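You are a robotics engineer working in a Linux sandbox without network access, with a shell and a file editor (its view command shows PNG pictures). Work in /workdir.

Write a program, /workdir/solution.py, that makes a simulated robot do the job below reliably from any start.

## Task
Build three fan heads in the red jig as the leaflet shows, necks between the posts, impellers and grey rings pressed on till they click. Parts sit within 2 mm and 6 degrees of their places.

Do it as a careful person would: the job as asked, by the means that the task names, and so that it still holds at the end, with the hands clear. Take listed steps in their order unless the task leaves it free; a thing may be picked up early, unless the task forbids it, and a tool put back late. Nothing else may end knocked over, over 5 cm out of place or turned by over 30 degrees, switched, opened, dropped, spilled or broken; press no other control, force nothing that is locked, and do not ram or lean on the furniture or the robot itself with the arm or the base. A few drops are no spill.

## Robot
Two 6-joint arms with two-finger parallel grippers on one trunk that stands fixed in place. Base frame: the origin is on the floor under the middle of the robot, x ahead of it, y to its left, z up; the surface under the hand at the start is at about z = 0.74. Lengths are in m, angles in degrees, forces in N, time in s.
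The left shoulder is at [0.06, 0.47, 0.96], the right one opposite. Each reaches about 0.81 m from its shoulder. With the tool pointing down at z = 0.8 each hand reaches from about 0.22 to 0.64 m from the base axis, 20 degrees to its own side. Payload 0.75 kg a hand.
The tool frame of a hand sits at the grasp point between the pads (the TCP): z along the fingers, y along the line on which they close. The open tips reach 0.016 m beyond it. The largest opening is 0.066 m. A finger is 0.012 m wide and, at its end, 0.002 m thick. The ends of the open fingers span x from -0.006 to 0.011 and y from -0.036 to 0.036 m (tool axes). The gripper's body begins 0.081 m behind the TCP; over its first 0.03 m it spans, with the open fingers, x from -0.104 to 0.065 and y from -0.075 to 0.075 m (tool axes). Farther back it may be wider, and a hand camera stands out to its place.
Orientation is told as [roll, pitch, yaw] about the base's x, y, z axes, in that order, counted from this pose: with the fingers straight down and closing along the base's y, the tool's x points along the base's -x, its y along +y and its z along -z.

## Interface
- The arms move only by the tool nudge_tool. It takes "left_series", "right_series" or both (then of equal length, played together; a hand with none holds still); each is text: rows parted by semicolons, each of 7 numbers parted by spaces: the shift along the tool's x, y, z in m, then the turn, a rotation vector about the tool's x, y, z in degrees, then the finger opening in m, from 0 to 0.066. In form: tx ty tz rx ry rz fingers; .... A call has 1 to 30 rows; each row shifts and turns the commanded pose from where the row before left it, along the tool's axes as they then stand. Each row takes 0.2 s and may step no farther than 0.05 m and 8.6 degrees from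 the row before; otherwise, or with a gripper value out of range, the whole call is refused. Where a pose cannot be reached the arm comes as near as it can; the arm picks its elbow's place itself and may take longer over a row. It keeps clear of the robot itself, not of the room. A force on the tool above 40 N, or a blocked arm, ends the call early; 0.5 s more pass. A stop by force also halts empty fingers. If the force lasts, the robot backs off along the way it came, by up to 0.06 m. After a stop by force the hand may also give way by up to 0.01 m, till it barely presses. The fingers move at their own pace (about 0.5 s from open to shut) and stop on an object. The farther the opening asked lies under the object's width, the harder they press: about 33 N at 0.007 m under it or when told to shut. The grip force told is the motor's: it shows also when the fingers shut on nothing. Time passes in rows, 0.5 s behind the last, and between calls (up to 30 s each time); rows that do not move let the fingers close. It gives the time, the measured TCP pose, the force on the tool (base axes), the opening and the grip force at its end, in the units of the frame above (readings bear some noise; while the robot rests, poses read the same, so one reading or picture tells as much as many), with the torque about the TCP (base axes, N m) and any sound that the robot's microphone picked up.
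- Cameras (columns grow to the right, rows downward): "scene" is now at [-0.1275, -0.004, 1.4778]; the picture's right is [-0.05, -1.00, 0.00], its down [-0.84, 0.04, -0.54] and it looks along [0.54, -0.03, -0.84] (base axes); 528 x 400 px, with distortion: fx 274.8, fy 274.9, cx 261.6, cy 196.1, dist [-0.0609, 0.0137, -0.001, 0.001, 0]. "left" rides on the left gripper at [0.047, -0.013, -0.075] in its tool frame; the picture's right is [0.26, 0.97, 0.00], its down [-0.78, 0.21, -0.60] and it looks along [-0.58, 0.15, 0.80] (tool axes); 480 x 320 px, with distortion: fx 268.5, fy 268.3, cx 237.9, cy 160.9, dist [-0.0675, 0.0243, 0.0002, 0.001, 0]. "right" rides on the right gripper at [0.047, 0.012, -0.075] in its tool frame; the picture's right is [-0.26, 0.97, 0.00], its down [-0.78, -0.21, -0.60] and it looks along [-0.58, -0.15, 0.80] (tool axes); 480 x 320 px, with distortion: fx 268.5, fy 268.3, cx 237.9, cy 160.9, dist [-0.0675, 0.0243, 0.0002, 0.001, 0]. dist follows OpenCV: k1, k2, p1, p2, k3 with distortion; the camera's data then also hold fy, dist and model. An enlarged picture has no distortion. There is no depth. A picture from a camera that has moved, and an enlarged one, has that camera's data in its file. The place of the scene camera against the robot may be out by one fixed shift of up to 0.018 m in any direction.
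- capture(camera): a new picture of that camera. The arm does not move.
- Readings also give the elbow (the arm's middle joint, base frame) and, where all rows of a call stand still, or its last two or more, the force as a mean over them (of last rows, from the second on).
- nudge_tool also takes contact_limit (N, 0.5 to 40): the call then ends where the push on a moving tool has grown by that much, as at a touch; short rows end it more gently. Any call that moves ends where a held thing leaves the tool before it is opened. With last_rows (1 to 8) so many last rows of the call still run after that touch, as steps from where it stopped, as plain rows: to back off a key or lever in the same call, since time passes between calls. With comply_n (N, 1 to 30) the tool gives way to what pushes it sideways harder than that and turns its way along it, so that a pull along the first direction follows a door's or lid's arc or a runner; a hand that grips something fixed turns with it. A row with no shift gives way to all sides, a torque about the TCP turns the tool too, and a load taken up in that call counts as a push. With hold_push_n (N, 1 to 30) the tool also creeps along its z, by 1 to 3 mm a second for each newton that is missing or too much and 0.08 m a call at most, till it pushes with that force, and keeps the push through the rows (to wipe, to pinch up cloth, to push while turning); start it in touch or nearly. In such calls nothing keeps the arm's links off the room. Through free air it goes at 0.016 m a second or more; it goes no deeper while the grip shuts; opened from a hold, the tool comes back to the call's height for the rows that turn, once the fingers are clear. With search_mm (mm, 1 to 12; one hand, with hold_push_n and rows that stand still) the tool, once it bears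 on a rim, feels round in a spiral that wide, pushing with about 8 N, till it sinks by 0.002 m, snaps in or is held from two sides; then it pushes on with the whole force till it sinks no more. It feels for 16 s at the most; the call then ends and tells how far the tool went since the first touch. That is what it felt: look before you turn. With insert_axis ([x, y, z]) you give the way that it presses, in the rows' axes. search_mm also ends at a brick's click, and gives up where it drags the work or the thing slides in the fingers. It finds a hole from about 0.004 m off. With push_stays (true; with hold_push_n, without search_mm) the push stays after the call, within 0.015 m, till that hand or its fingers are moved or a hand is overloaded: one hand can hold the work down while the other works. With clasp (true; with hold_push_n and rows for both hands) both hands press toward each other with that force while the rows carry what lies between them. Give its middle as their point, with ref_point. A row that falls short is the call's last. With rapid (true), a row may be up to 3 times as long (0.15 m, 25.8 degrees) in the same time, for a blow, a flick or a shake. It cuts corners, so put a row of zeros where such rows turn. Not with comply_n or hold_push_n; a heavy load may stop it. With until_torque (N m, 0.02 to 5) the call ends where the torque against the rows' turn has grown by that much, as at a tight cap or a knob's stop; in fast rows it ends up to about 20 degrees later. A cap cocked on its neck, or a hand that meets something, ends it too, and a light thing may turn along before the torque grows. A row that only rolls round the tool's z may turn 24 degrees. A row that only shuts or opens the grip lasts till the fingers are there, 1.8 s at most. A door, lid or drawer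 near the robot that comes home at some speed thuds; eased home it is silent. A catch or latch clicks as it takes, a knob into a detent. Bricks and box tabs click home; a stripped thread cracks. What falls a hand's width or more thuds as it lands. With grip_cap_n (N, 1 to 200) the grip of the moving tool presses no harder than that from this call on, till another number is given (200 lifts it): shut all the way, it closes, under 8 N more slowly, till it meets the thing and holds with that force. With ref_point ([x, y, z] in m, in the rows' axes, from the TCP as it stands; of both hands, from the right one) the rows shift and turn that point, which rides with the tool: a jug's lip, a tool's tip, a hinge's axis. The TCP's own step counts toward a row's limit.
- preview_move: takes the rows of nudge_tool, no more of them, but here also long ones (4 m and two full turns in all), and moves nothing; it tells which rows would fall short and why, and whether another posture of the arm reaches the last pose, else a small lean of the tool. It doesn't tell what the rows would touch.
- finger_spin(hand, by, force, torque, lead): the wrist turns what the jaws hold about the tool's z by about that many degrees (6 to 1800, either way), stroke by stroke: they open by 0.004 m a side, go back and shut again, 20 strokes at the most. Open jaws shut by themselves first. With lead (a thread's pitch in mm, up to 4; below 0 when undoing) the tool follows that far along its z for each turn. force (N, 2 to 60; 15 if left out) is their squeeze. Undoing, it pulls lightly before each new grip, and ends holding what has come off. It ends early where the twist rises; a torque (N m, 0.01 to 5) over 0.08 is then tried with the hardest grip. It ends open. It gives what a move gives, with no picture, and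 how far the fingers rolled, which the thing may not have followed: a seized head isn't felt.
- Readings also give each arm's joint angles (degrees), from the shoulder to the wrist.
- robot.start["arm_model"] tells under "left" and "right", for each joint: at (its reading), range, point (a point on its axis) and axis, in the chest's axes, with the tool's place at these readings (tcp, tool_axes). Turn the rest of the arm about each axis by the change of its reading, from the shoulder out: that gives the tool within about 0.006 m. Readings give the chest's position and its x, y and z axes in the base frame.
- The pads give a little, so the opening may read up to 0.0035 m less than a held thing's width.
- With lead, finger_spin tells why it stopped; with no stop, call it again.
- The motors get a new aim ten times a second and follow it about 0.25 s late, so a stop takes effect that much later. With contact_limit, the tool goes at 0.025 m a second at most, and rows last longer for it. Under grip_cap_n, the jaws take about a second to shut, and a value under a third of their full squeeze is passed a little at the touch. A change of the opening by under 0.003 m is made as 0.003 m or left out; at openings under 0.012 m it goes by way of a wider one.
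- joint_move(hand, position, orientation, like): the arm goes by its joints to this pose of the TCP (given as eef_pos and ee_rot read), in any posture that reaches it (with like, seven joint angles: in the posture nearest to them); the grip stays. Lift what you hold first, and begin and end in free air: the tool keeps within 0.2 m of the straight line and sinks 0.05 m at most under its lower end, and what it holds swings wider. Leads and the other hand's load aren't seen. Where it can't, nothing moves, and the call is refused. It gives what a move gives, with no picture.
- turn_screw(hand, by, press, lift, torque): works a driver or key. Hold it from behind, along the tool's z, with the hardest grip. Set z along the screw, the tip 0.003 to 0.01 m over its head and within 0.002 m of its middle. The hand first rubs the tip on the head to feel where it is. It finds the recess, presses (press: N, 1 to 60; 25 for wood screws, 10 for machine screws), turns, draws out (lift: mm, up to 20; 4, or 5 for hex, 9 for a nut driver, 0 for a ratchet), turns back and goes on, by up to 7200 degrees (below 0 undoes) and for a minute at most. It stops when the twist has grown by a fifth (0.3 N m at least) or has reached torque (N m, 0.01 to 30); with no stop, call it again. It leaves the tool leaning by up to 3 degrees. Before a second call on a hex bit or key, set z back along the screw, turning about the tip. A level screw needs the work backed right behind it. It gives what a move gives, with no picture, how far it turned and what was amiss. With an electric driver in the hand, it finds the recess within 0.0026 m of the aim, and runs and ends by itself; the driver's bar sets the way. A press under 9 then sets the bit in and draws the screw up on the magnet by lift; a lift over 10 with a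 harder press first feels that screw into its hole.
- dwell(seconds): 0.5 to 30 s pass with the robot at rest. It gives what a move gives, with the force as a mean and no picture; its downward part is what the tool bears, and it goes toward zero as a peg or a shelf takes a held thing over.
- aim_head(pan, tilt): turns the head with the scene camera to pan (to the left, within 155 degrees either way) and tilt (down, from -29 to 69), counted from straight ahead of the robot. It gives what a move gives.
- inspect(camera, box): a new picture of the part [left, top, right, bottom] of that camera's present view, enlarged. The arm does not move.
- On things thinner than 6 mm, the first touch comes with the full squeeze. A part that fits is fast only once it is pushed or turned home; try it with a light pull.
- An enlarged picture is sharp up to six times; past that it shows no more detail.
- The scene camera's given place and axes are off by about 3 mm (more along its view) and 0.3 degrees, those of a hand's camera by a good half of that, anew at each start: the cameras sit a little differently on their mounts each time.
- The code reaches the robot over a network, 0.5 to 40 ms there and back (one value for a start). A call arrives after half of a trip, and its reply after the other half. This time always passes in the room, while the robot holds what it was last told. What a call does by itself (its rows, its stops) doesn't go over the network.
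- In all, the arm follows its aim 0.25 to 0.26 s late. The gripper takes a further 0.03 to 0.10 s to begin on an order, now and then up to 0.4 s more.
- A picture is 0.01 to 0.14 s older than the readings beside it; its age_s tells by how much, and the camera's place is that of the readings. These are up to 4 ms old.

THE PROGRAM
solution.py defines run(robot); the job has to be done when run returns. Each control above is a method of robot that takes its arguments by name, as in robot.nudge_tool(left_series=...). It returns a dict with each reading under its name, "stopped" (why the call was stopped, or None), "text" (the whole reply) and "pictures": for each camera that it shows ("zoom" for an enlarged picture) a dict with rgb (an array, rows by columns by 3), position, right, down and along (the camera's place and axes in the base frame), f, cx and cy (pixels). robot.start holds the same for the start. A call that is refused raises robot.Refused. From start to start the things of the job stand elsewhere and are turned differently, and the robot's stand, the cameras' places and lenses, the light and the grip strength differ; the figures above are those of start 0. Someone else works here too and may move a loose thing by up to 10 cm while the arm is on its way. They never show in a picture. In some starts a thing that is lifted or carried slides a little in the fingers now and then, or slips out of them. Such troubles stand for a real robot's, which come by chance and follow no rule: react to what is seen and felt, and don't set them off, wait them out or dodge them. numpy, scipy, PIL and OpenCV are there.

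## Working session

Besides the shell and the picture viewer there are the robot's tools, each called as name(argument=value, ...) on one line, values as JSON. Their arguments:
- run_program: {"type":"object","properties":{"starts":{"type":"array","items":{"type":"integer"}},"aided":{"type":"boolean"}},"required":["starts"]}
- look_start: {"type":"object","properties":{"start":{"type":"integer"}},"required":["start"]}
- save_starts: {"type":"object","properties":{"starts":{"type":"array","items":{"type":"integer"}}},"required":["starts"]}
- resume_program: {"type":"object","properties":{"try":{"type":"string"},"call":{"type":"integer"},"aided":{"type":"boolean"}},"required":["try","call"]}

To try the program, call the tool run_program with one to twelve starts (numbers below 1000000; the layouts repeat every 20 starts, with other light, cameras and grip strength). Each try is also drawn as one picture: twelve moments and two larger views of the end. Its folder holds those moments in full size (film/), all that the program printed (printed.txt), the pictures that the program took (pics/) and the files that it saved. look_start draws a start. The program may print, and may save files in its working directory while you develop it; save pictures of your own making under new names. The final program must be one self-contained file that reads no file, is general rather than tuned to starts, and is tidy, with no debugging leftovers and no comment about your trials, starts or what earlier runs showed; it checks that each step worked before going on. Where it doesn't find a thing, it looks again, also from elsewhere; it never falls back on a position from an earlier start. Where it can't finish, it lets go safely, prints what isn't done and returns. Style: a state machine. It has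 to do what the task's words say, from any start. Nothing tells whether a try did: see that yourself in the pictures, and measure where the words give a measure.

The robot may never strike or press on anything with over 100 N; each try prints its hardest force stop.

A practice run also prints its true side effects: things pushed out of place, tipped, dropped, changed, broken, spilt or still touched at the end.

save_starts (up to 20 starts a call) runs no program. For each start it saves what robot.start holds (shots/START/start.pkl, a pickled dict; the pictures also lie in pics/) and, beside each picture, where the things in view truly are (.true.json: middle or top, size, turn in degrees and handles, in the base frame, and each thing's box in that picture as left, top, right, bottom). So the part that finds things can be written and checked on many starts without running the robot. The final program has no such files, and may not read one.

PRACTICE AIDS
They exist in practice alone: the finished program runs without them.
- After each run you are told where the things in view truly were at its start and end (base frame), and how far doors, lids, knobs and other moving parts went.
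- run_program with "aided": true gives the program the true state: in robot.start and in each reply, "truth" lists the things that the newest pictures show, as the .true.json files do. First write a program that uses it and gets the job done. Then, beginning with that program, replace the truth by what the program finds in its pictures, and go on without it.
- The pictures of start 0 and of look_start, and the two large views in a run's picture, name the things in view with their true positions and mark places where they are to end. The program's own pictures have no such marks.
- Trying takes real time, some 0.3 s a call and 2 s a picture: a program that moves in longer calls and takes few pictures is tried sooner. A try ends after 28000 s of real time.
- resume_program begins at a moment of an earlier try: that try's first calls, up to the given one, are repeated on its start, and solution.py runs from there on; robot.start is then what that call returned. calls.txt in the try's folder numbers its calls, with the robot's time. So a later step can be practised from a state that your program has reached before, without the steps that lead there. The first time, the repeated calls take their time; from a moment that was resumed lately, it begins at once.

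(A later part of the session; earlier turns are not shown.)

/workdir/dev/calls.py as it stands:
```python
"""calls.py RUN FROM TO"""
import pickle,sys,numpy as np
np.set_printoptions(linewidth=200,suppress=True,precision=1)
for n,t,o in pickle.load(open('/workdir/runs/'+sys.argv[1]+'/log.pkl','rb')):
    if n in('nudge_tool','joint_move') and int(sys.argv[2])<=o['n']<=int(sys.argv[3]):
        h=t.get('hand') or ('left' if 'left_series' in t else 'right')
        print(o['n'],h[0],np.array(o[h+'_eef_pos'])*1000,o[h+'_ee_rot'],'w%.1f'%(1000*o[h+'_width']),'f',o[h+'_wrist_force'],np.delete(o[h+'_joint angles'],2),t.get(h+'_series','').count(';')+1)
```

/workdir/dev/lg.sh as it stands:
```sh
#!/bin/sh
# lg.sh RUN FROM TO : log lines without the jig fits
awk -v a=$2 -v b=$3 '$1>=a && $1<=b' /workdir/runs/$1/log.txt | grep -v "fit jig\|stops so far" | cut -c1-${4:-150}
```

```bash
cd /workdir; sh dev/lg.sh 033_start70 608 900 150 | grep -v "fit boss\|fit close\|0.00/0" | cut -c1-140 | head -230
```

```text
 608  1124 SURVEY
 621  1144    FOUND 17 Counter({'ring': 3, 'rier': 3, 'rrel': 3, 'ller': 2, 'ille': 1, 'otor': 1}) [('impeller', array([  -7., -415.,   -6.]
 621  1144 SEARCH
 626  1169       fit impeller 0.87/203 [  0.9   1.8 -12.3   0.7   0.2  -1.2]
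 626  1169       fit impeller 0.87/204 [  0.9   1.7 -27.9   0.7   0.2  -1.2]
 626  1169       fit impeller 0.87/203 [ 0.   0.1 -0.7  0.1 -0.1 -0.1]
 626  1169       fit impeller 0.87/203 [ 0.   0.  -0.3  0.1 -0.  -0. ]
 628  1184       fit impeller 0.59/51 [ 0.9  3.5  0.9 -0.2 -0.6 14.3]
 628  1184       fit impeller 0.50/106 [-2.8 -0.3  3.1 -3.  -4.2  3.9]
 628  1184       fit impeller 0.87/204 [  0.9  -2.3 -12.4   0.   -0.1   6.1]
 628  1184       fit impeller 0.87/204 [ 0.  -0.  -0.3 -0.1 -0.  -0. ]
 628  1184       fit impeller 0.88/204 [  0.6  -3.4 -20.2 -14.3   9.5   4.2]
 630  1198       fit impeller 0.51/166 [-0.   0.   0.   0.5  0.3 -0.6]
 632  1215       fit impeller 0.55/143 [ 5.5  1.4 -9.5  1.1 -2.4  2.1]
 632  1215       fit impeller 0.58/146 [ 0.4  0.1 -2.8 -0.5  2.7 -3.2]
 634  1228       fit impeller 0.53/98 [ 3.   1.5 -3.  -5.7 -0.3 -0. ]
 634  1228       fit impeller 0.52/31 [ 2.6 -1.3 -0.2 -1.9  1.6  0.4]
 634  1228       fit impeller 0.54/98 [-6.  -7.6 -4.9 -7.7 21.7  9. ]
 634  1228       fit impeller 0.55/98 [ 0.2  0.1 -0.3 -0.1 -0.3  1. ]
 634  1228       fit impeller 0.53/98 [ 0.1  0.2 -0.3  0.2 -0.2 -0.2]
 634  1228       fit impeller 0.57/98 [ 0.3  0.4 -0.7  0.  -0.2 -0.1]
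 634  1228       fit impeller 0.55/98 [ 0.2  0.2 -0.4 -0.2 -0.2  0. ]
 634  1228       fit impeller 0.54/84 [9.7 4.3 2.7 0.1 8.2 4.6]
 636  1241       fit impeller 0.69/196 [  5.2   0.1 -11.2   0.   -0.2  -6. ]
 636  1241       fit impeller 0.68/196 [ 0.4 -0.  -0.6 -0.  -0.2 -0. ]
 636  1241       fit impeller 0.69/196 [ 0. -0. -0. -0. -0.  0.]
 636  1241       fit impeller 0.68/196 [ 0.3 -0.  -0.6 -0.  -0.2 -0. ]
 636  1241       fit impeller 0.68/196 [ 0.3 -0.  -0.6 -0.  -0.2 -0. ]
 636  1241       fit impeller 0.69/196 [-2.7 12.8 -7.7  1.  26.5 -4.7]
 638  1254       fit impeller 0.68/192 [ -7.3  -0.3 -11.8   0.1   0.1  -6.1]
 638  1254       fit impeller 0.68/192 [-0.5 -0.  -0.9  0.   0.4 -0.1]
 638  1254       fit impeller 0.69/192 [-0. -0. -0. -0.  0.  0.]
 638  1254       fit impeller 0.68/192 [-0.4 -0.  -0.8 -0.   0.4 -0.1]
 640  1269       fit impeller 0.57/28 [ 1.3  1.7  1.9 -3.5  7.7 -6.4]
 640  1269       fit impeller 0.50/74 [ 0.5  0.   0.6  3.6 -1.3 -1.8]
 640  1269       fit impeller 0.53/74 [ 0.9  0.5  0.9 10.2 -4.2 -4.6]
 642  1280       fit impeller 0.79/98 [  2.3   8.3  -9.6  -0.    0.2 -12.2]
 642  1280       fit impeller 0.82/98 [ 1.3  1.3 -2.2  0.1 -0.4 -0.9]
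 642  1280       fit impeller 0.72/98 [14.   9.9 -3.2 -3.7  0.4 -7.5]
 644  1292       fit impeller 0.55/33 [-1.  -1.5 -0.2  0.2 -3.9  6.2]
 644  1292       fit impeller 0.52/48 [ 0.2 -1.5 -2.9  1.4  4.4 -5.2]
 646  1310       fit impeller 0.58/53 [-4.2  3.9  2.1 -0.6 -1.8  5.2]
 646  1310       fit impeller 0.53/78 [ -1.5   7.2   2.7  -2.  -29.1   8.5]
 646  1310 APPROACH right impeller [  -1.6 -327.4   -5.5] lie0 seat None t30 h32/92 c8
 648  1324       fit impeller 0.89/209 [ 1.2 -0.2  0.1  0.3  0.   0.4]
 648  1324 GRASP
 650  1325       fit impeller 0.84/170 [-0.3 -0.3  0.3  0.1  0.1  0.1]
 654  1329 LIFT w 14.5 e [-1.3 -0.3 -1.   0.3 -0.1  0.3]
 656  1330       fit impeller 0.96/108 [ 1.2 -0.  -0.1  0.2  0.2 -0.6]
 656  1330     watch True slide [ 1.2 -0.  -0.1  0.2  0.2 -0.6]
 656  1330 TRANSPORT
 657  1336 PUT_DOWN
 658  1336       fit impeller 0.72/108 [ 0.   0.  -0.   0.4  0.   0. ]
 658  1336       fit impeller 0.69/108 [-0.   0.  -0.1  0.2  0.1 -0. ]
 658  1336       fit impeller 0.70/108 [-0.   0.1 -0.1  0.6  0.1 -0. ]
 658  1336       fit impeller 0.70/108 [-0.   0.1 -0.1  0.6  0.1 -0. ]
 658  1336     watch True slide [ 0.   0.  -0.   0.4  0.   0. ]
 660  1338     push 2.5 f [-2.8 -5.6  7.4]
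 665  1352 APPROACH left impeller [-246.6   15.    -9.7] lie0 seat 0 t30 h-88/-56 c2
 668  1363       fit impeller 0.90/209 [-0.2 -2.3  1.  -0.3  0.1 -0.3]
 668  1363 GRASP
 670  1364       fit impeller 0.87/165 [-0.3 -0.2 -0.  -0.1 -0.   0.2]
 675  1368 LIFT w 14.5 e [-1.2  0.1 -0.2 -0.5  0.4 -0.2]
 677  1369       fit impeller 0.85/108 [ 1.2  0.   0.  -0.2  0.3 -0.1]
 677  1369     watch True slide [ 1.2  0.   0.  -0.2  0.3 -0.1]
 677  1369 TRANSPORT
 678  1373 ALIGN
 679  1373       fit impeller 0.84/109 [ 0.3 -0.3  0.1 -0.3 -0.5 -2.7]
 679  1373     watch True slide [ 0.3 -0.3  0.1 -0.3 -0.5 -2.7] at [-0.4 -0.2 24.4 -0.3 -0.4 -2.7] f [-6.5  3.5  2.9]
 686  1378       fit impeller 0.81/111 [ 0.  -0.1 -0.1 -0.2 -0.2  0.1]
 686  1378     watch True slide [ 0.  -0.1 -0.1 -0.2 -0.2  0.1] at [ 1.2 -0.3 11.7 -0.2 -0.1 -1. ] f [-0.6  1.1 -1.6]
 688  1379 LOWER [-0.1 -0.1 -3.6 -0.1 -0.1  1. ]
 689  1380     push 2 f [-0.2 -0.4  4.1]
 690  1380       fit impeller 0.70/111 [ 0.  0. -0.  0. -0. -0.]
 690  1380     watch True slide [ 0.  0. -0.  0. -0. -0.] at [-1.5  0.3  2.9  0.   0.7 -0.8] f [-0.2 -0.4  4.1]
 690  1380 PRESS
 691  1381     push 9 f [-1.1  0.5 11.3]
 692  1382     push 12 f [ 2.9 -1.6 14.3]
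 693  1382       fit impeller 0.70/111 [ 0.1 -0.1  0.1 -0.6 -0.4 -0.1]
 693  1382     watch True slide [ 0.1 -0.1  0.1 -0.6 -0.4 -0.1] at [-0.6  0.9  1.2 -0.4  0.  -1. ] f [ 2.9 -1.6 14.3]
 694  1383     push 15 f [ 5.8 -1.6 17. ]
 695  1384   !! nudge_tool None ['heard: snap']
 695  1384     push 18 f [ 5.4 -3.5 18.8]
 696  1385     push 1 f [-9.4  8.1  3.9]
 696  1385 RELEASE
 699  1388 VERIFY
 700  1388       fit impeller 0.67/210 [ 0.1 -0.4  0.2  0.4 -0.1  0.5]
 700  1388    SEATED impeller 0 True [-0.7  0.3  0. ]
 700  1388 === OVERTURN impeller#0
 703  1402 APPROACH right impeller [  -7.4 -415.4   -5.5] lie0 seat None t30 h24/-48 c4
 707  1420       fit impeller 0.87/209 [ 0.9 -0.4  0.6  0.3  0.   0.5]
 707  1420 GRASP
 709  1421       fit impeller 0.79/168 [ 0.2 -0.  -0.4  0.2  0.1 -0.2]
 716  1427 LIFT w 14.5 e [-0.6 -0.1 -0.1  0.7 -0.4 -0.7]
 718  1428       fit impeller 0.99/108 [ 0.3 -0.3 -0.1  0.1 -0.   0.7]
 718  1428     watch True slide [ 0.3 -0.3 -0.1  0.1 -0.   0.7]
 718  1428 TRANSPORT
 719  1434 OFFER
 720  1434       fit impeller 0.94/108 [ 0.   0.2  0.   0.2  0.  -0. ]
 720  1434     watch True slide [ 0.   0.2  0.   0.2  0.  -0. ]
 721  1437 TAKE_OVER left impeller [-154.8   10.1  166.7] lie0 seat None t30 h48/-88 c11
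 725  1457     blind
 727  1458     blind
 731  1461 WITHDRAW
 732  1467   !! nudge_tool None ['heard: thud']
 734  1470   !! nudge_tool stopped in row 1 (left hand): the held thing left the tool; the commanded pose is now the measured one ['stopped 
 734  1470 ### SETBACK a move was cut short: stopped in row 1 (left hand): the held thing left the tool; the commanded pose is now the measu
 734  1470 RECOVER
 736  1471 WITHDRAW
 741  1494 LIFT w 0.0 e [-1.6 -0.2 -0.4  0.2  1.6  0.4]
 743  1494     blind
 743  1494     watch False slide [0. 0. 0. 0. 0. 0.]
 743  1494 LOSE_SIGHT
 743  1494 ### SETBACK it slipped out of the fingers
 743  1494 RECOVER
 745  1498 SURVEY
 759  1519    FOUND 16 Counter({'ring': 3, 'rier': 3, 'rrel': 3, 'ille': 1, 'otor': 1}) [('impeller', array([-95.,  15.,  -6.])), ('impeller
 759  1519 SEARCH
 761  1529       fit impeller 0.54/41 [ 0.8  1.4  0.9  4.7  4.1 -6.4]
 761  1529       fit impeller 0.61/31 [-0.3  1.  -0.4 -0.   0.6  1.3]
 761  1529       fit impeller 0.55/69 [ 2.4 -4.1 -1.5 -5.2  4.1 -4.6]
 761  1529       fit impeller 0.59/61 [ 0.2 -0.6  2.4 -1.1  3.7 -2.8]
 769  1580       fit impeller 0.57/83 [ 4.   0.7 -2.8  2.2  1.7 -9.6]
 769  1580       fit impeller 0.54/80 [ 0.3  0.2 -0.1  0.5 -0.9 -0.6]
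 769  1580       fit impeller 0.52/107 [  3.3   0.5   5.3  10.9  -5.2 -11.2]
 769  1580       fit impeller 0.52/107 [  3.3   0.5   5.3  10.9  -5.2 -11.2]
 771  1592       fit impeller 0.50/166 [-1.1  1.  -4.9  4.5  1.9  1.6]
 771  1592       fit impeller 0.50/64 [-0.   1.5 -2.4  1.6 -2.2 -2.6]
 771  1592       fit impeller 0.57/99 [ 0.8  7.7  3.4  8.9 10.3 -5.4]
 783  1667       fit impeller 0.52/54 [ 1.4 -3.5 -0.9  0.1 -0.4  4. ]
 783  1667       fit impeller 0.50/48 [ -1.1   9.7   4.  -20.   -3.6   0.2]
 789  1706       fit impeller 0.52/23 [-2.7 -2.4  1.  -1.  -1.3 -5.9]
 789  1706       fit impeller 0.52/27 [-1.  -2.3  0.4 -3.5  2.8 -1.6]
 789  1706       fit impeller 0.53/68 [ -2.   -1.6   1.  -12.3 -11.4   8.8]
 789  1706       fit impeller 0.61/51 [-11.    7.8   5.2  -4.4  -9.6  17.5]
 789  1706       fit impeller 0.60/47 [-0.2  0.1 -0.7 -0.1 -0.6 -0.7]
 789  1706       fit impeller 0.52/86 [0.  0.2 0.6 1.2 0.8 0.4]
 789  1706       fit impeller 0.50/48 [ 0.7  1.9  0.1 -1.1 -1.1  1.8]
 789  1706       fit impeller 0.52/48 [ 0.5  2.3  1.  -9.  -3.3  0.5]
 789  1706       fit impeller 0.58/83 [-1.2  2.   1.4 -1.7  0.5 -2.7]
 789  1706       fit impeller 0.55/86 [-0.6  0.9  3.7 -2.9  2.  -1.4]
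 789  1706       fit impeller 0.55/86 [-0.6  0.8  3.7 -2.9  2.  -1.4]
 793  1729       fit impeller 0.68/19 [-0.4 -8.1 -2.7 10.3  4.3  1.8]
 795  1737       fit impeller 0.51/167 [-0.1  0.   0.7 -0.7  1.  -0. ]
 795  1737       fit impeller 0.52/167 [-0.   0.   0.1  0.   0.2 -0.1]
 795  1737       fit impeller 0.50/167 [-0.1 -0.   0.6 -0.8  1.5 -0.6]
 795  1737       fit impeller 0.52/167 [-0.1  0.   0.6 -0.6  1.3 -0.1]
 803  1784       fit impeller 0.55/73 [ 0.5  2.9  1.2 -1.4 -0.1  1.4]
 803  1784       fit impeller 0.52/62 [-0.4 -0.2  1.5 -0.1  1.6  6.8]
 803  1784       fit impeller 0.59/81 [ 1.4 -0.5 -0.6 -3.2 -3.6  0. ]
 803  1784       fit impeller 0.69/45 [ -1.5   9.2   1.  -10.4  -1.7  -2.9]
 803  1784       fit impeller 0.56/93 [-1.5  1.   0.1  3.5 15.7  1.2]
 803  1784       fit impeller 0.51/93 [-1.3  0.7  0.5  3.6 15.2  1.4]
 807  1804       fit impeller 0.75/57 [-0.5  0.8 -2.4 -0.3 -1.6 11.9]
 807  1804    POSE search impeller [ 0.2 -4.9 18.6] tilt 2 yaw 32 True None False
 807  1804 GAUGE
 809  1822       fit impeller 0.52/201 [  1.8   4.4  -1.1   0.1   2.  -23.5]
 809  1822       fit impeller 0.53/201 [-0.1  0.  -0.2 -0.   0.2  0.1]
 809  1822       fit impeller 0.52/202 [  1.7   4.3  -1.1  -0.2   2.2 -23.3]
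 809  1822       fit impeller 0.52/202 [  1.7   4.3  -1.2  -0.4   2.3 -23.4]
 811  1825       fit impeller 0.46/199 [ -0.3   6.4   0.4   0.9  -0.9 -27. ]
 811  1825       fit impeller 0.54/200 [ 0.  -0.3 -0.4 -0.8 -0.  -1.9]
 811  1825       fit impeller 0.55/200 [ -0.3   6.1  -0.1  -0.   -1.2 -28.8]
 811  1825       fit impeller 0.55/200 [ -0.3   6.1  -0.1  -0.   -1.2 -28.8]
 813  1829       fit impeller 0.47/201 [ -0.6   2.7  -1.    0.3   0.9 -25.8]
 813  1829       fit impeller 0.48/201 [-0.  -0.  -0.  -0.   0.   0.1]
 813  1829       fit impeller 0.46/201 [ -0.5   3.1  -1.5   1.4   1.  -28. ]
 813  1829       fit impeller 0.46/201 [ -0.5   3.1  -1.5   1.4   1.  -28. ]
 813  1829       fit impeller 0.53/201 [-0.   0.  -0.1 -0.   0.1  0.1]
 813  1829       fit impeller 0.44/199 [-2.2  2.1  1.2  0.1 -2.6 -1.8]
 813  1829       fit impeller 0.48/201 [-2.3 -1.5 -0.2  0.4 -1.2 -1. ]
 813  1829       fit impeller 0.37/194 [ 1.4 -0.   1.7  0.9 -0.8  1. ]
 813  1829       fit impeller 0.37/191 [-0.2  1.4  1.1  1.  -0.8  0.3]
 813  1829       fit impeller 0.42/199 [-0.4 -1.4  3.9  1.3 -0.2  0.6]
 813  1829       fit impeller 0.46/198 [ 1.7  1.   0.5 -0.1  0.2 -0.2]
 813  1829       fit impeller 0.37/201 [-0.1  2.4  0.4 -0.1 -0.1 -1. ]
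 813  1829       fit impeller 0.45/195 [ 0.  -0.1  0.3  0.1 -0.1  0.6]
 813  1829     triangulate impeller 3 [ 0.2  0.4 11.4] tilt 4 proof 0.42
 813  1829    POSE gauge impeller [ 0.2 -4.9 18.6] tilt 2 yaw 32 False None False
 813  1829 SEARCH
 815  1832       fit impeller 0.54/63 [ 0.3 -4.   2.2  1.9 -6.6  0.6]
 815  1832       fit impeller 0.52/84 [-1.1 -2.   1.7 -3.9 -5.5 -4.6]
 815  1832       fit impeller 0.50/60 [ 1.5  0.1  0.6  5.4 -7.   7.2]
 815  1832       fit impeller 0.63/98 [-0.2 -0.6  3.4 -1.  -2.   5.9]
 815  1832       fit impeller 0.62/98 [-0.  -0.1  0.2 -0.2 -0.1  0.1]
 815  1832       fit impeller 0.60/98 [-0.  -0.   0.  -0.1  0.  -0. ]
 815  1832       fit impeller 0.62/98 [ 0.  -0.1  0.1  0.1 -0.4  0.6]
 815  1832       fit impeller 0.63/98 [ 0.  -0.1  0.1  0.  -0.4  0.7]
 817  1850       fit impeller 0.52/89 [-2.2 -0.7  0.9 -3.3  7.  -1.8]
 823  1885       fit impeller 0.58/48 [-0.7  2.1 -0.5  0.2 -0.1 -0.8]
 823  1885       fit impeller 0.51/99 [-3.8 -0.5 -6.2 -9.   3.1  5.2]
 823  1885       fit impeller 0.57/204 [  0.6  -2.9  -6.6 -21.8   6.9 -25.6]
 823  1885       fit impeller 0.57/205 [  0.6  -2.9  -6.6 -21.9   6.9 -25.7]
 823  1885 ### SETBACK none is found within reach
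 823  1885 LOOK_AGAIN
 828  1913 SURVEY
 838  1913    FOUND 16 Counter({'ring': 3, 'rier': 3, 'rrel': 3, 'ille': 1, 'otor': 1}) [('impeller', array([-95.,  15.,  -6.]))]
 838  1913 SEARCH
 841  1930       fit impeller 0.50/18 [4.6 0.1 2.6 0.1 0.2 3.6]
 841  1930       fit impeller 0.56/34 [ -0.3  -1.1  -1.4  -8.1  -2.  -12.8]
 841  1930       fit impeller 0.55/64 [-0.7 -1.5 -0.7 -7.2  0.5 -7.6]
 841  1930       fit impeller 0.57/44 [-1.   1.3  1.6  0.2  1.8  2.9]
 841  1930       fit impeller 0.54/41 [-1.7  1.9 -0.8 -0.2  2.  -0.8]
 841  1930 ### SETBACK none is found within reach
 841  1930 LOOK_AGAIN
 846  1955 SURVEY
 856  1955    FOUND 16 Counter({'ring': 3, 'rier': 3, 'rrel': 3, 'ille': 1, 'otor': 1}) [('impeller', array([-95.,  15.,  -6.]))]
 856  1955 SEARCH
 859  1972       fit impeller 0.56/52 [-1.7  0.7 -3.7 -2.2  1.3 -3.9]
 859  1972       fit impeller 0.50/64 [ 2.3 -0.4 -0.9  0.6 -2.2 -3.3]
 859  1972       fit impeller 0.64/47 [-1.1  1.4 -1.1 -0.2  3.8 -6.8]
 859  1972       fit impeller 0.52/54 [ 2.3  0.6 -4.2 -2.5 -1.1 -5.9]
 859  1972       fit impeller 0.59/39 [ 0.5  2.5  4.7 -0.9  2.9 -3.7]
 859  1972    POSE search impeller [-92.5  14.7  -3.2] tilt 2 yaw 42 True None False
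 859  1972 GAUGE
 861  1988       fit impeller 0.42/208 [-0.  -0.3 -1.5 -0.8  3.4 -2.7]
 861  1988       fit impeller 0.41/208 [-0.2  0.1 -0.   0.2  0.9  1.9]
 861  1988       fit impeller 0.41/208 [-0.2 -0.2 -1.4 -0.8  4.4 -0.6]
 861  1988       fit impeller 0.41/208 [-0.2 -0.2 -1.4 -0.8  4.4 -0.6]
 863  1991       fit impeller 0.41/208 [-0.6  1.1 -7.2  2.8 -0.2 15.3]
 863  1991       fit impeller 0.39/208 [-0.1 -0.1 -0.6 -0.   0.6  0.8]
 863  1991       fit impeller 0.39/208 [-1.4  0.7 -6.6  1.5  2.7 17. ]
 863  1991       fit impeller 0.40/208 [-0.9  1.3 -6.   3.3  0.6 15.7]
 865  1994       fit impeller 0.44/209 [-0.6 -0.6  0.5  5.3 -0.2 -0.4]
 865  1994       fit impeller 0.44/210 [-0.   0.1  0.1  0.8  0.2  0.1]
 865  1994       fit impeller 0.45/210 [-0.6 -0.5  0.5  6.   0.  -0.3]
 865  1994       fit impeller 0.45/210 [-0.6 -0.5  0.5  6.   0.  -0.4]
 865  1994       fit impeller 0.41/208 [ 0.3  0.5 -2.2 -5.3  4.2 -0.2]
 865  1994       fit impeller 0.37/208 [ 0.2  1.4 -7.2 -3.  -0.  -0.2]
 865  1994       fit impeller 0.45/210 [-0.   0.1  0.1  0.7  0.2  0.1]
```

```bash
cd /workdir; sh dev/lg.sh 033_start70 900 1400 150 | grep -v "fit impeller\|0.00/0" | cut -c1-150 | head -190
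```

```text
 901  2088       fit barrel 0.87/317 [-0.4 -0.9  0.5  0.4 -0.3  0.5]
 901  2088     watch True slide [-0.4 -0.9  0.5  0.4 -0.3  0.5]
 901  2088 TRANSPORT
 903  2096 OFFER
 904  2096       fit barrel 0.60/317 [ 0.1 -0.2 -0.   0.6 -0.2 -0.1]
 904  2096       fit barrel 0.70/317 [-0.   0.4  0.1 -0.8  0.3  0.4]
 904  2096     watch True slide [ 0.1  0.2  0.1 -0.2  0.1  0.2]
 905  2099 TAKE_OVER right barrel [-154.1   13.6  164.6] lie0 seat None t30 h124/124 c13
 909  2114       fit barrel#0 0.73/285 [ 0.4  0.1 -0.5 -1.2 -0.9 -0.7]
 911  2116       fit barrel#0 0.87/285 [ 0.   0.   0.1  0.2 -0.1  0.1]
 913  2118 WITHDRAW
 918  2141 LIFT w 55.1 e [-0.3 -0.3 -0.2  0.3  0.1 -0.9]
 920  2142       fit barrel#0 0.66/265 [-0.8  0.4 -0.7 -0.1 -5.9 -0.2]
 920  2142     watch True slide [-0.8  0.4 -0.7 -0.1 -5.9 -0.2]
 920  2142 TRANSPORT
 921  2148 PUT_DOWN
 922  2148       fit barrel#0 0.83/268 [-0.3 -1.2 -0.1 -2.5  0.6 -4.5]
 922  2148     watch True slide [-0.3 -1.2 -0.1 -2.5  0.6 -4.5]
 924  2149     push 2.5 f [ 0.5 -1.2  6.9]
 926  2151 === LIES barrel#0 [-233.9   17.2   -9.7] -34.92516439520438
 928  2153       fit barrel#0 0.88/264 [ 0.5 -1.  -0.6  0.  -0.6 -2.3]
 930  2157       fit barrel#0 0.99/250 [ 0.1 -0.5 -1.   0.1 -0.3 -2.1]
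 932  2162       fit barrel#0 0.90/289 [ 0.1 -0.6 -0.7  0.  -0.1 -2. ]
 934  2167       fit barrel#0 0.92/254 [ 0.1 -0.3 -0.8  0.2 -0.2 -1.3]
 936  2172       fit barrel#0 0.93/285 [ 0.1 -0.3 -0.7  0.2 -0.2 -0.1]
 939  2190 APPROACH left barrel [-233.9   17.2   -9.7] lie1 seat None t30 h-40/-40 c3
 942  2201       fit barrel#0 0.91/288 [-0.1 -3.1  0.2 -0.2 -0.1 -2. ]
 942  2201 GRASP
 944  2210       fit barrel#0 0.91/287 [-0.1  0.1  0.3 -0.1  0.  -0.1]
 948  2214 LIFT w 55.7 e [ 0.5  0.6  0.1 -0.4  0.1 -0.9]
 949  2216   !! nudge_tool stopped in row 2 (left hand): the held thing left the tool; the commanded pose is now the measured one ['stopped in row 2 (
 949  2216 ### SETBACK a move was cut short: stopped in row 2 (left hand): the held thing left the tool; the commanded pose is now the measured one
 949  2216 RECOVER
 950  2217   !! nudge_tool stopped in row 1 (left hand): the held thing left the tool; the commanded pose is now the measured one ['stopped in row 1 (
 950  2217 ### SETBACK a move was cut short: stopped in row 1 (left hand): the held thing left the tool; the commanded pose is now the measured one
 950  2217 RECOVER
 954  2222 SURVEY
 966  2233    FOUND 15 Counter({'ring': 3, 'rier': 3, 'rrel': 2, 'ille': 1, 'otor': 1}) [('barrel', array([-235.,   10.,   -8.])), ('impeller', array(
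 966  2233 SEARCH
 970  2257       fit barrel 0.62/322 [-2.3 -0.4 -4.1 -1.3  2.7  3.9]
 970  2257       fit barrel 0.58/314 [ -9.7  -4.7 -17.1  -8.4  17.6  -4.5]
 970  2257       fit barrel 0.68/322 [ -0.    0.1  -0.1  -2.   -1.  -46.2]
 970  2257       fit barrel 0.68/323 [-0.   0.  -0.   0.1  0.1 -0. ]
 970  2257       fit barrel 0.67/321 [  0.    0.1  -0.1  -2.   -1.1 -46.2]
 970  2257       fit barrel 0.65/332 [ -0.3   0.5  -0.2  -1.5  -0.2 -46.1]
 970  2257       fit barrel 0.64/320 [ -1.5  -2.   -1.2  -3.1   6.9 -35.1]
 970  2257       fit barrel 0.65/332 [-0.5 -1.2 -0.2 -2.2  0.9 -0.3]
 970  2257       fit barrel 0.65/332 [ -2.2  -3.2  -1.5  -5.6   7.6 -35.5]
 970  2257       fit barrel 0.65/332 [ -1.9  -3.2  -1.4  -5.4   7.  -35.5]
 970  2257       fit barrel 0.63/315 [  4.8   4.8 -12.4   0.8 -13.8 -42.4]
 970  2257       fit barrel 0.65/321 [ 1.1  1.3 -0.8  2.3 -2.   0.4]
 970  2257       fit barrel 0.65/332 [  7.    7.4 -13.4   6.9 -15.8 -42.1]
 970  2257       fit barrel 0.66/332 [  7.5   8.2 -13.5   8.3 -16.3 -43.8]
 970  2257       fit barrel 0.67/309 [ -6.    4.4 -12.4  14.3   1.3 -46.3]
 970  2257       fit barrel 0.68/314 [-1.3  0.6 -0.8  1.1  2.2 -0.5]
 970  2257       fit barrel 0.67/317 [ -6.8   7.  -13.4  18.1   4.5 -44.9]
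 970  2257       fit barrel 0.65/332 [ -9.1   7.6 -13.8  17.6   8.5 -47.4]
 970  2257       fit barrel 0.68/314 [  3.4  -3.4 -11.8 -16.9   3.7 -37.6]
 970  2257       fit barrel 0.67/317 [ 0.3 -1.3 -0.9 -2.8 -0.3 -2.8]
 970  2257       fit barrel 0.65/332 [  7.4  -6.5 -13.8 -19.9  -5.3 -39.4]
 970  2257       fit barrel 0.67/318 [  9.4  -6.8 -13.6 -19.2  -9.  -40. ]
 970  2257    POSE search barrel [-235.5    9.9  -10.4] tilt 3 yaw -42 True None False
 970  2257 GAUGE
 972  2276       fit barrel 0.73/292 [ 1.5  0.  -0.4  0.4 -2.7 -1.9]
 974  2280       fit barrel 0.70/317 [ 0.8  0.8 -0.1  1.9 -1.7 -1.1]
 976  2283       fit barrel 0.69/262 [ 1.9  0.5 -0.1  0.9 -3.2 -1. ]
 976  2283       fit barrel 0.70/261 [ 0.4  0.1 -0.1  0.2 -0.8  1.8]
 976  2283       fit barrel 0.70/262 [ 2.2  0.6 -0.2  1.1 -3.7 -0.9]
 976  2283       fit barrel 0.69/262 [ 2.2  0.6 -0.2  1.1 -3.7  0.8]
 976  2283       fit barrel 0.72/292 [ 0.7 -0.6 -0.3 -1.2 -1.1 -0.8]
 976  2283       fit barrel 0.75/316 [ 0.5  0.3  0.1  0.5 -0.9 -0.4]
 976  2283       fit barrel 0.69/262 [ 1.2 -0.2  0.  -0.9 -1.7  0.1]
 976  2283       fit barrel 0.72/292 [-0.  -0.4 -0.2 -0.7  0.1 -0.5]
 976  2283       fit barrel 0.75/316 [-0.1  0.4  0.2  0.8 -0.1 -0. ]
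 976  2283       fit barrel 0.69/261 [ 0.4 -0.1  0.1 -0.4 -0.5  0.4]
 976  2283       fit barrel 0.73/292 [ 0.  -0.1 -0.1 -0.1  0.  -0.4]
 976  2283       fit barrel 0.74/317 [ 0.   0.   0.   0.2 -0.3  0. ]
 976  2283       fit barrel 0.69/261 [ 0.2  0.   0.  -0.2 -0.1  0.3]
 976  2283     triangulate barrel 3 [-233.6   10.5  -10.5] tilt 1 proof 0.64
 976  2283    POSE gauge barrel [-233.6   10.5  -10.5] tilt 0 yaw -44 True None False
 976  2283 SEARCH
 981  2322 APPROACH left barrel [-233.6   10.5  -10.5] lie0 seat 0 t30 h-44/-44 c3
 984  2332       fit barrel 0.68/323 [-0.3 -2.2  0.8  0.4 -0.3  0.7]
 984  2332 GRASP
 986  2338       fit barrel 0.74/330 [-0.  -0.1  0.3 -0.1 -0.3  0.6]
 993  2343 LIFT w 56.0 e [-0.1  0.1  0.  -0.3 -0.   1. ]
 995  2344       fit barrel 0.70/315 [ 0.1 -0.1  0.2 -0.3 -0.2  0.3]
 995  2344     watch True slide [ 0.1 -0.1  0.2 -0.3 -0.2  0.3]
 995  2344 TRANSPORT
 996  2349 ALIGN
 997  2349       fit barrel 0.66/315 [-0.   0.1  0.1  0.2  0.  -0.1]
 997  2349     watch True slide [-0.   0.1  0.1  0.2  0.  -0.1] at [-1.3  0.3 50.3  0.2 -0.1 -0.3] f [-9.3  7.5  0.6]
1002  2352       fit barrel 0.66/315 [ 0.1  0.   0.   0.1 -0.1 -0. ]
1002  2352     watch True slide [ 0.1  0.   0.   0.1 -0.1 -0. ] at [-0.7  0.6 32.8  0.2  0.3 -0. ] f [-2.8  0.9 -0.5]
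1007  2355 LOWER [ -0.8  -0.4 -28.6   0.    0.   -0.1]
1008  2356     push 2 f [-1.1  0.7  2.5]
1009  2356       fit barrel 0.67/315 [ 0.  -0.1 -0.  -0.2 -0.   0. ]
1009  2356     watch True slide [ 0.  -0.1 -0.  -0.2 -0.   0. ] at [-1.9  2.  22.2  0.3  0.7  0.1] f [-1.1  0.7  2.5]
1010  2357     push 2 f [-4.6  3.8  5.1]
1011  2357       fit barrel 0.66/315 [-0.1 -0.  -0.  -0.   0.2  0. ]
1011  2357     watch True slide [-0.1 -0.  -0.  -0.   0.2  0. ] at [-0.3 -0.5 15.8 -0.1  0.5  0.1] f [-4.6  3.8  5.1]
1012  2358     push 2 f [ 1.1 -3.   3.4]
1013  2358       fit barrel 0.68/294 [-0.1 -0.3 -0.  -0.6  0.1 -0.1]
1013  2358     watch True slide [-0.1 -0.3 -0.  -0.6  0.1 -0.1] at [-2.5  0.1  5.9 -0.3  0.8 -0.2] f [ 1.1 -3.   3.4]
1014  2359     push 2 f [-9.4  8.2  7. ]
1015  2359       fit barrel 0.70/272 [ 0.1  0.1  0.   0.1 -0.2  0.1]
1015  2359     watch True slide [ 0.1  0.1  0.   0.1 -0.2  0.1] at [-0.7  0.2  0.  -0.   0.3 -0.1] f [-9.4  8.2  7. ]
1015  2359 SETTLE
1016  2360     push 7 f [ 4.9 -2.9 11.2]
1017  2361     push 1 f [-0.2  2.1  5.8]
1018  2362     push 1 f [-7.3  6.3  5.3]
1019  2363     push 1 f [-3.3  3.7  5.4]
1020  2364     push 1 f [-3.4  3.4  6.4]
1021  2365     push 1 f [0.5 0.5 5.6]
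1022  2366     push 1 f [-2.3  2.   4.9]
1022  2366 RELEASE
1025  2369 VERIFY
1026  2369       fit barrel 0.75/288 [-0.2 -0.4 -0.1  0.2 -0.   0.2]
1026  2369    SEATED barrel 0 True [ 0.5 -0.2  0. ]
1026  2369 === OVERTURN circuit board carrier#0
1029  2382 APPROACH right circuit board carrier [  85.4 -238.3   -6.2] lie0 seat None t30 h40/-48 c3
1032  2393       fit circuit board carrier 1.00/286 [-1.4  0.5  0.7  0.1 -0.   0.5]
1032  2393 GRASP
1034  2394       fit circuit board carrier 0.98/264 [ 0.  -0.1  0.4  0.   0.  -0.1]
1037  2397 LIFT w 31.3 e [-0.2 -0.5 -0.2 -0.2  0.1  0.6]
1039  2398       fit circuit board carrier 0.78/209 [-0.2  0.5  0.3 -0.2 -0.  -0. ]
1039  2398     watch True slide [-0.2  0.5  0.3 -0.2 -0.  -0. ]
1039  2398 TRANSPORT
1040  2404 OFFER
1041  2404       fit circuit board carrier 0.44/208 [ 0.8 -0.1 -0.4  2.2  0.   1. ]
1041  2404       fit circuit board carrier 0.59/210 [ 1.2  1.5 -1.5 -2.9 -2.3 -4. ]
1041  2404       fit circuit board carrier 0.67/209 [ 2.   2.1 -2.3 -3.5 -1.9 -3.3]
1041  2404       fit circuit board carrier 0.69/209 [ 2.   2.1 -2.3 -3.5 -1.7 -3.2]
1041  2404     watch True slide [ 2.   1.4 -1.9 -0.6 -2.3 -3. ]
1042  2408 TAKE_OVER left circuit board carrier [-153.3   13.1  165. ] lie0 seat None t30 h44/-72 c10
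1046  2428       fit circuit board carrier#0 0.90/163 [-0.2 -1.2  0.3  0.2 -0.1 -0.1]
1048  2429       fit circuit board carrier#0 0.92/163 [ 0.2  0.2 -0.   0.  -0.1 -0. ]
1055  2435 WITHDRAW
1060  2458 LIFT w 48.099999999999994 e [ 0.1  0.3 -0.  -0.2  0.2  0.3]
1062  2458       fit circuit board carrier#0 0.73/147 [-0.1 -0.3  0.   0.4 -0.  -0.6]
1062  2458     watch True slide [-0.1 -0.3  0.   0.4 -0.  -0.6]
1062  2458 TRANSPORT
1063  2465 PUT_DOWN
1064  2465       fit circuit board carrier#0 0.97/147 [ 0.  -0.2 -0.5  0.1  0.4 -0.2]
1064  2465     watch True slide [ 0.  -0.2 -0.5  0.1  0.4 -0.2]
1066  2466     push 2.5 f [0.5 2.6 8. ]
1068  2469 === LIES circuit board carrier#0 [-195.5   96.9   -9.7] -32.12737948603927
1072  2486       fit circuit board carrier#0 0.92/154 [ 0.5  0.7 -0.   0.   0.1 -0.1]
1074  2488       fit circuit board carrier#0 1.00/163 [-0.   0.6  0.2 -0.1 -0.  -2.7]
1079  2504       fit circuit board carrier#0 1.00/163 [ 0.6  2.4 -0.3 -0.   0.1  0.4]
1081  2506       fit circuit board carrier#0 1.00/163 [ 0.6  2.8 -0.3  0.1 -0.1 -2.9]
1083  2508       fit circuit board carrier#0 1.00/163 [ 0.5  2.6 -0.3 -0.  -0.   1.5]
1083  2508 APPROACH right circuit board carrier [-195.5   96.9   -9.7] lie1 seat None t30 h80/-48 c4
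1085  2512       fit circuit board carrier#0 0.99/163 [ 0.4  2.5 -0.2 -0.1  0.   2.1]
1085  2512 GRASP
1087  2513       fit circuit board carrier#0 0.96/163 [ 0.  -0.2 -0.1 -0.  -0.   0.2]
1091  2517 LIFT w 48.4 e [ 0.1 -0.6 -0.5  0.   0.1  0.2]
1093  2518       fit circuit board carrier#0 0.95/148 [-0.3 -0.1  0.1 -0.2 -0.4 -0. ]
1093  2518     watch True slide [-0.3 -0.1  0.1 -0.2 -0.4 -0. ]
1093  2518 TRANSPORT
1095  2527 OFFER
1096  2527       fit circuit board carrier#0 0.67/147 [-0.   0.2 -0.1  0.3 -0.  -0.2]
1096  2527       fit circuit board carrier#0 0.71/148 [ 0.2  0.3  0.3  1.3 -1.  -1.2]
1096  2527       fit circuit board carrier#0 0.73/147 [ 0.3  0.5  0.3  2.1 -1.7 -1.5]
1096  2527       fit circuit board carrier#0 0.74/147 [ 0.3  0.6  0.3  2.2 -1.7 -1.6]
1096  2527     watch True slide [-0.   0.2 -0.1  0.3 -0.  -0.2]
1097  2530 TAKE_OVER left circuit board carrier [-151.5   12.   164.9] lie0 seat None t21 h100/-44 c11
1099  2535       fit circuit board carrier 0.89/286 [-1.4 -0.2  0.3  0.  -0.2 -0.5]
1101  2536       fit circuit board carrier 0.84/267 [ 0.1 -0.4  0.1 -0.1  0.2  0.1]
1104  2539 WITHDRAW
1109  2561 LIFT w 31.3 e [-0.1 -0.1  0.7 -0.1 -0.1  0.1]
1111  2562       fit circuit board carrier 0.70/209 [ 0.3 -0.4 -0.2 -0.6 -0.2  0.2]
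1111  2562     watch True slide [ 0.3 -0.4 -0.2 -0.6 -0.2  0.2]
1111  2562 TRANSPORT
1113  2571 PUT_DOWN
1114  2571       fit circuit board carrier 0.90/212 [ 0.7 -0.6 -0.1  0.1  0.2  0. ]
1114  2571     watch True slide [ 0.7 -0.6 -0.1  0.1  0.2  0. ]
1116  2572     push 2.5 f [ 0.  -1.7  5.3]
1118  2575 GAUGE
1120  2578       fit circuit board carrier 0.98/286 [ 0.3  0.2  0.5 -0.5 -0.1 -0.3]
1125  2594       fit circuit board carrier 0.97/286 [ 1.   1.7 -0.6 -0.6 -0.4  0.3]
1127  2597       fit circuit board carrier 0.96/286 [ 0.5  2.1 -0.3 -0.2 -0.1 -0.4]
1127  2597       fit circuit board carrier 0.98/286 [ 0.  -0.   0.  -0.  -0.  -0.1]
1127  2597       fit circuit board carrier 0.97/286 [ 0.7  1.5 -1.1 -0.1 -0.3  0.1]
1127  2597       fit circuit board carrier 0.96/286 [ 0.2  1.9 -0.8  0.3 -0.  -0.1]
1127  2597       fit circuit board carrier 0.98/286 [-0.3 -1.  -0.6  0.   0.1  0. ]
1127  2597       fit circuit board carrier 0.97/286 [ 0.4  0.4 -1.8 -0.1 -0.1 -0. ]
1127  2597       fit circuit board carrier 0.96/286 [-0.1  0.8 -1.4  0.2  0.2  0. ]
1127  2597       fit circuit board carrier 0.98/286 [-0.3 -1.  -0.5  0.  -0.  -0. ]
1127  2597       fit circuit board carrier 0.97/286 [ 0.3  0.5 -1.3  0.1 -0.   0. ]
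```

```bash
cd /workdir; python3 dev/calls.py 033_start70 942 956 | cut -c1-260; cat runs/033_start70/printed.txt | cut -c1-200 | tail -40; ls runs/033_start70
```

```text
943 l [306.2  10.3 799. ] [-1.6, 30.8, 101.1] w65.5 f [-5.5, 6.4, 4.1] [ 58.5  32.2 102.7  30.2  17.6 133.3] 2
945 l [306.8  11.4 783.2] [-1.7, 30.0, 101.2] w65.5 f [-5.0, 7.3, 3.2] [ 58.5  34.3 102.4  30.8  16.5 132.5] 1
946 l [307.8  10.7 781.5] [-1.5, 30.5, 102.3] w65.5 f [1.7, -1.1, 4.3] [ 58.5  34.6 102.5  31.8  15.6 132.5] 1
947 l [306.2  10.7 780.8] [-1.9, 30.5, 101.4] w65.5 f [3.8, -5.4, -0.3] [ 58.7  34.6 102.7  32.4  15.5 131.2] 1
948 l [305.8  10.8 780.7] [-1.9, 30.6, 101.7] w55.7 f [0.4, 0.6, -0.2] [ 58.8  34.5 102.8  32.2  15.2 131.8] 3
949 l [305.6  10.9 803.6] [-1.7, 30.4, 101.8] w0.0 f [1.3, -3.3, 0.0] [ 58.8  31.4 102.8  26.8  18.1 137.5] 2
950 l [304.3  11.2 819.2] [-1.5, 30.3, 101.7] w0.0 f [1.4, -2.1, 0.7] [ 58.8  29.4 102.6  24.4  20.4 140. ] 2
951 l [306.    8.2 873.6] [-1.9, 31.5, 101.4] w0.0 f [0.1, 1.7, -5.7] [ 58.8  23.3 100.7  19.   26.6 145.9] 2
952 l [305.8   8.5 873.6] [-1.9, 31.4, 101.4] w0.0 f [0.2, 0.3, -1.2] [ 58.8  23.3 100.7  18.9  26.8 145.9] 1
953 l [305.4   8.7 873.6] [-1.8, 31.2, 101.3] w0.0 f [0.1, 0.8, -2.3] [ 58.8  23.3 100.7  18.8  27.  145.9] 6
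954 l [306.2   8.8 873.9] [-2.4, 31.2, 100.7] w65.8 f [0.1, 1.1, -1.6] [ 58.8  23.3 100.7  18.3  26.9 145.9] 3
955 l [301.5 339.  969.5] [10.9, -6.7, -90.1] w65.8 f [5.7, -5.4, 0.9] [ 27.9 -21.2 130.1   0.9  58.4 -62. ] 30
956 l [ 299.3  468.4 1000. ] [0.3, 10.1, -149.8] w65.8 f [-3.4, -0.2, -3.5] [   5.   -27.4  128.3   -5.9   70.7 -143.3] 14
impeller, head 1: [597] a move was cut short: stopped in row 5 (left hand): the held thing left the tool; the commanded pose is now the measured one
impeller, head 1: [606] it slipped out of the fingers
impeller, head 2: [734] a move was cut short: stopped in row 1 (left hand): the held thing left the tool; the commanded pose is now the measured one
impeller, head 2: [743] it slipped out of the fingers
impeller, head 2: [823] none is found within reach
impeller, head 2: [841] none is found within reach
impeller, head 2: [867] none is found within reach
impeller, head 2: [885] none is found within reach
barrel, head 1: [949] a move was cut short: stopped in row 2 (left hand): the held thing left the tool; the commanded pose is now the measured one
barrel, head 1: [950] a move was cut short: stopped in row 1 (left hand): the held thing left the tool; the commanded pose is now the measured one
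grey ring, head 1: [1297] it does not look home
grey ring, head 1: [1345] it does not look home
grey ring, head 1: [1387] it does not look home
grey ring, head 1: [1435] it does not look home
grey ring, head 1: [1486] it does not look home
grey ring, head 1: [1528] it does not look home
grey ring, head 1: [1557] it does not look home
grey ring, head 1: [1565] it is not where it should be
Not done: rear grille of head 3, motor of head 3, impeller of head 2, impeller of head 3, barrel of head 2, barrel of head 3, circuit board carrier of head 2, circuit board carrier of head 3, grey rin
real 3633 cpu 865 calls 1595
calls.txt
film
film.png
log.pkl
log.txt
pics
printed.txt
solution.py
```

```bash
cd /workdir; grep -A6 "=== LIES" runs/033_start70/log.txt | grep -v "fit jig" | cut -c1-120; cat dev/an42.py; cat dev/an43.py; cat dev/fits.py
```

```text
  83   187 === LIES rear grille#0 [-211.1    9.5   -9.7] 80.50177641702896
  87   207       fit rear grille#0 0.97/91 [ 0.1  0.3 -0.1 -0.1 -0.1  0.5]
  89   209       fit rear grille#0 1.00/91 [-0.1  0.2 -0.2  0.2 -0.1 -3.5]
  91   211       fit rear grille#0 1.00/91 [-0.3  0.1 -0.1 -0.2 -0.   1.2]
  93   213       fit rear grille#0 1.00/91 [-0.2  0.3 -0.1  0.   0.1  3.3]
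  95   216       fit rear grille#0 1.00/91 [-0.1  0.4 -0.2  0.  -0.1 -3.3]
  98   228 APPROACH left rear grille [-211.1    9.5   -9.7] lie1 seat None t30 h-68/52 c3
--
 212   448 === LIES rear grille#0 [-210.3   11.1   -9.7] 88.41750421102869
 216   468       fit rear grille#0 0.96/91 [ 0.  -0.1 -0.  -0.2 -0.1  0.1]
 218   470       fit rear grille#0 1.00/91 [-0.   0.1 -0.1  0.2 -0.1 -2.3]
 220   472       fit rear grille#0 1.00/91 [-0.   0.  -0.2 -0.1 -0.2  4.2]
 222   474       fit rear grille#0 1.00/91 [ 0.  -0.1 -0.2  0.2  0.2 -2.9]
 224   476       fit rear grille#0 1.00/91 [-0.2 -0.  -0.2  0.   0.2  4.9]
 227   489 APPROACH left rear grille [-210.3   11.1   -9.7] lie1 seat None t30 h-68/52 c3
--
 330   673 === LIES motor#0 [-214.6   19.7   -9.7] -59.99999999999999
 333   682       fit motor#0 0.65/98 [ 2.5  1.  -0.7  0.3  0.1  1. ]
 335   684       fit motor#0 0.64/98 [ 2.6  1.2 -0.8 -0.2 -0.1  0.5]
 337   688       fit motor#0 0.41/98 [ 3.2  1.9 -0.7  0.4  0.2 -0.5]
 337   688       fit motor#0 0.52/98 [-1.   0.3 -2.5  4.3  1.7 -0. ]
 339   691       fit motor#0 0.45/98 [ 1.5  1.1 -0.7 -0.1 -0.   3.9]
 339   691       fit motor#0 0.57/98 [ 0.4  0.1 -2.8 -1.6 -0.1 -0.6]
--
 470   895 === LIES motor#0 [-214.6   19.7   -9.7] -59.99999999999999
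 473   904       fit motor#0 0.65/98 [ 0.9 -0.1 -0.6  0.4  0.  -0.4]
 475   907       fit motor#0 0.59/100 [ 0.8 -0.4 -0.8 -0.1 -0.2  0.6]
 477   910       fit motor#0 0.44/98 [ 1.4  0.3 -0.8  0.4  0.2  0.5]
 477   910       fit motor#0 0.62/98 [-0.6  0.6 -2.5  4.5  2.  -0.6]
 479   913       fit motor#0 0.57/98 [-0.1 -0.6 -0.8 -0.1 -0.   4.5]
 481   916       fit motor#0 0.40/98 [-0.7 -1.4 -0.3 -0.1 -0.1  6.3]
--
 926  2151 === LIES barrel#0 [-233.9   17.2   -9.7] -34.92516439520438
 928  2153       fit barrel#0 0.88/264 [ 0.5 -1.  -0.6  0.  -0.6 -2.3]
 930  2157       fit barrel#0 0.99/250 [ 0.1 -0.5 -1.   0.1 -0.3 -2.1]
 932  2162       fit barrel#0 0.90/289 [ 0.1 -0.6 -0.7  0.  -0.1 -2. ]
 934  2167       fit barrel#0 0.92/254 [ 0.1 -0.3 -0.8  0.2 -0.2 -1.3]
 936  2172       fit barrel#0 0.93/285 [ 0.1 -0.3 -0.7  0.2 -0.2 -0.1]
 939  2190 APPROACH left barrel [-233.9   17.2   -9.7] lie1 seat None t30 h-40/-40 c3
--
1068  2469 === LIES circuit board carrier#0 [-195.5   96.9   -9.7] -32.12737948603927
1072  2486       fit circuit board carrier#0 0.92/154 [ 0.5  0.7 -0.   0.   0.1 -0.1]
1074  2488       fit circuit board carrier#0 1.00/163 [-0.   0.6  0.2 -0.1 -0.  -2.7]
1079  2504       fit circuit board carrier#0 1.00/163 [ 0.6  2.4 -0.3 -0.   0.1  0.4]
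1081  2506       fit circuit board carrier#0 1.00/163 [ 0.6  2.8 -0.3  0.1 -0.1 -2.9]
1083  2508       fit circuit board carrier#0 1.00/163 [ 0.5  2.6 -0.3 -0.  -0.   1.5]
1083  2508 APPROACH right circuit board carrier [-195.5   96.9   -9.7] lie1 seat None t30 h80/-48 c4
--
1192  2708 === LIES grey ring#0 [-197.4   97.1   -9.7] 61.350153011005084
1196  2728       fit grey ring#0 0.94/253 [ 0.1  0.2 -0.2 -0.5  0.4  2.3]
1198  2730       fit grey ring#0 0.82/253 [ 0.5  0.4 -0.2  0.2 -0.1 -0.4]
1200  2732       fit grey ring#0 0.73/253 [ 0.2  0.6 -0.1  0.1  0.  -0.8]
1202  2735       fit grey ring#0 0.72/253 [ 0.1  0.4  0.2 -0.  -0.  -1. ]
1204  2737       fit grey ring#0 0.58/253 [-0.2  0.4  0.2 -0.1 -0.1  1.5]
1204  2737 APPROACH right grey ring [-197.4   97.1   -9.7] lie1 seat None t30 h80/-48 c5
"""an42.py RUN n,n,.. : enlarged crops round the best fitted part, no overlay"""
exec(open('/workdir/dev/fits.py').read().split("if __name__")[0])
L,P=load('runs/'+sys.argv[1]); ims=[]
for n in map(int,sys.argv[2].split(',')):
    F=[o for a,t,o in L if a=='fit' and o['n']==n and t not in('jig','fingers')]; o=max(F,key=lambda o:o['match'])
    pic=picture(P,o); ps=pose(o['pose']); c=pic.project(ps@np.array([0,0,12.])); h=48*pic.scale(ps.p)
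    k=260/h; x0,y0=c-h
    im=cv2.warpAffine(pic.rgb[...,::-1],np.array([[k,0,-x0*k],[0,k,-y0*k]],float),(520,520),flags=cv2.INTER_CUBIC).clip(0,255)
    im=(255*(im/255)**.7).astype(np.uint8)
    cv2.putText(im,'%d eye %s'%(n,(ps.inverse()@pic.camera.p).round()),(4,16),0,.5,(0,255,255),1); ims.append(im)
sheet(ims,3)
"""(r,z) accumulator of circular edges; usage: accumulate([(picture,pose)],zs) -> image"""
exec(open('/workdir/dev/fits.py').read().split("if __name__")[0])
def accumulate(obs,zs,rs=np.arange(2,31,.1),solids=None):
    a=np.linspace(0,2*np.pi,120,endpoint=False); A=np.zeros((len(zs),len(rs))); N=A+1e-9
    for pic,ps in obs:
        g=pic.rgb.mean(-1)
        for i,z in enumerate(zs):
            pts=np.stack(np.broadcast_arrays(rs*np.cos(a)[:,None],rs*np.sin(a)[:,None],z),-1)
            v=sample(g,pic.project(ps@pts)); d=gaussian_filter1d(v,2,axis=1,order=1)*10
            A[i]+=(d/(np.abs(d)+25)).mean(0)
    return A/len(obs)
def peaks(A,zs,rs=np.arange(2,31,.1),least=.15):
    from scipy.ndimage import maximum_filter
    for s in (1,-1):
        B=s*A
        for i,j in zip(*np.nonzero((B==maximum_filter(B,(9,15)))&(B>least))): print('  r %.1f z %.1f  %s %.2f'%(rs[j],zs[i],'brighter outside' if s>0 else 'darker outside',B[i,j]))
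def show(A):
    im=np.clip(128+A[::-1]*200,0,255).astype(np.uint8); return cv2.cvtColor(cv2.resize(im,None,fx=2.5,fy=12,interpolation=cv2.INTER_CUBIC),8)
if __name__=='__main__':
    L,P=load('runs/031_start77'); zs=np.arange(-2,39,.5); ims=[]
    for lo,hi in ((412,460),(380,393),(465,560)):
        F={}
        for a,t,o in L:
            if a=='fit' and t=='barrel' and lo<=o['n']<=hi and o['match']>.6: F.setdefault(o['n'],o)
        obs=[(picture(P,o),pose(o['pose'])) for o in F.values()]
        A=accumulate(obs,zs); print(lo,len(obs)); peaks(A,zs); ims.append(show(A))
"""fits.py RUN n1,n2,... [cols scale]: overlays of logged fits at those call numbers"""
exec(open('/workdir/dev/dl.py').read())
def load(run):
    L=pickle.load(open(run+'/log.pkl','rb')); P={o['n']:o for n,t,o in L if n in('capture','inspect')}
    return L,P
def pose(t): return Pose(t[1],t[2])
def picture(P,o):
    d=dict(list(P[o['n']]['pictures'].values())[0]); d['rgb']=cv2.imdecode(d['rgb'],1); return Picture(d,pose(o['camera']))
if __name__=='__main__':
    L,P=load(sys.argv[1]); ims=[]; k=float(sys.argv[4]) if len(sys.argv)>4 else 1
    for c in map(int,sys.argv[2].split(',')):
        c=min(P,key=lambda n:abs(n-c)); F=[o for n,t,o in L if n=='fit' and o['n']==c]
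        F=[f for f in F if 'best' not in sys.argv or f is max(F,key=lambda f:f['match']*(f['count']>40)*(f['doubt'][3]!=.3))]
        if not F:
            im=cv2.resize(cv2.imdecode(list(P[c]['pictures'].values())[0]['rgb'],1)[...,::-1],None,fx=k,fy=k)
        else:
            pic=picture(P,F[0]); im=cv2.resize(pic.rgb[...,::-1],None,fx=k,fy=k,interpolation=cv2.INTER_CUBIC).clip(0,255).astype(np.uint8)
        for o in F:
            if not o['count']: continue
            pic.camera=pose(o['camera'])
            for u,g in zip(pic.project(pose(o['pose'])@o['edges'][:,POINT]),o['agrees']): cv2.circle(im,tuple(np.round(((u+.5)*k-.5)*16).astype(int)),10,(0,255,0) if g else (0,0,255),-1,cv2.LINE_AA,4)
        im=np.ascontiguousarray(im); cv2.putText(im,str(c),(4,16),0,.55,(0,255,255),1); ims.append(im)
    sheet(ims,int(sys.argv[3]) if len(sys.argv)>3 else 3)
```

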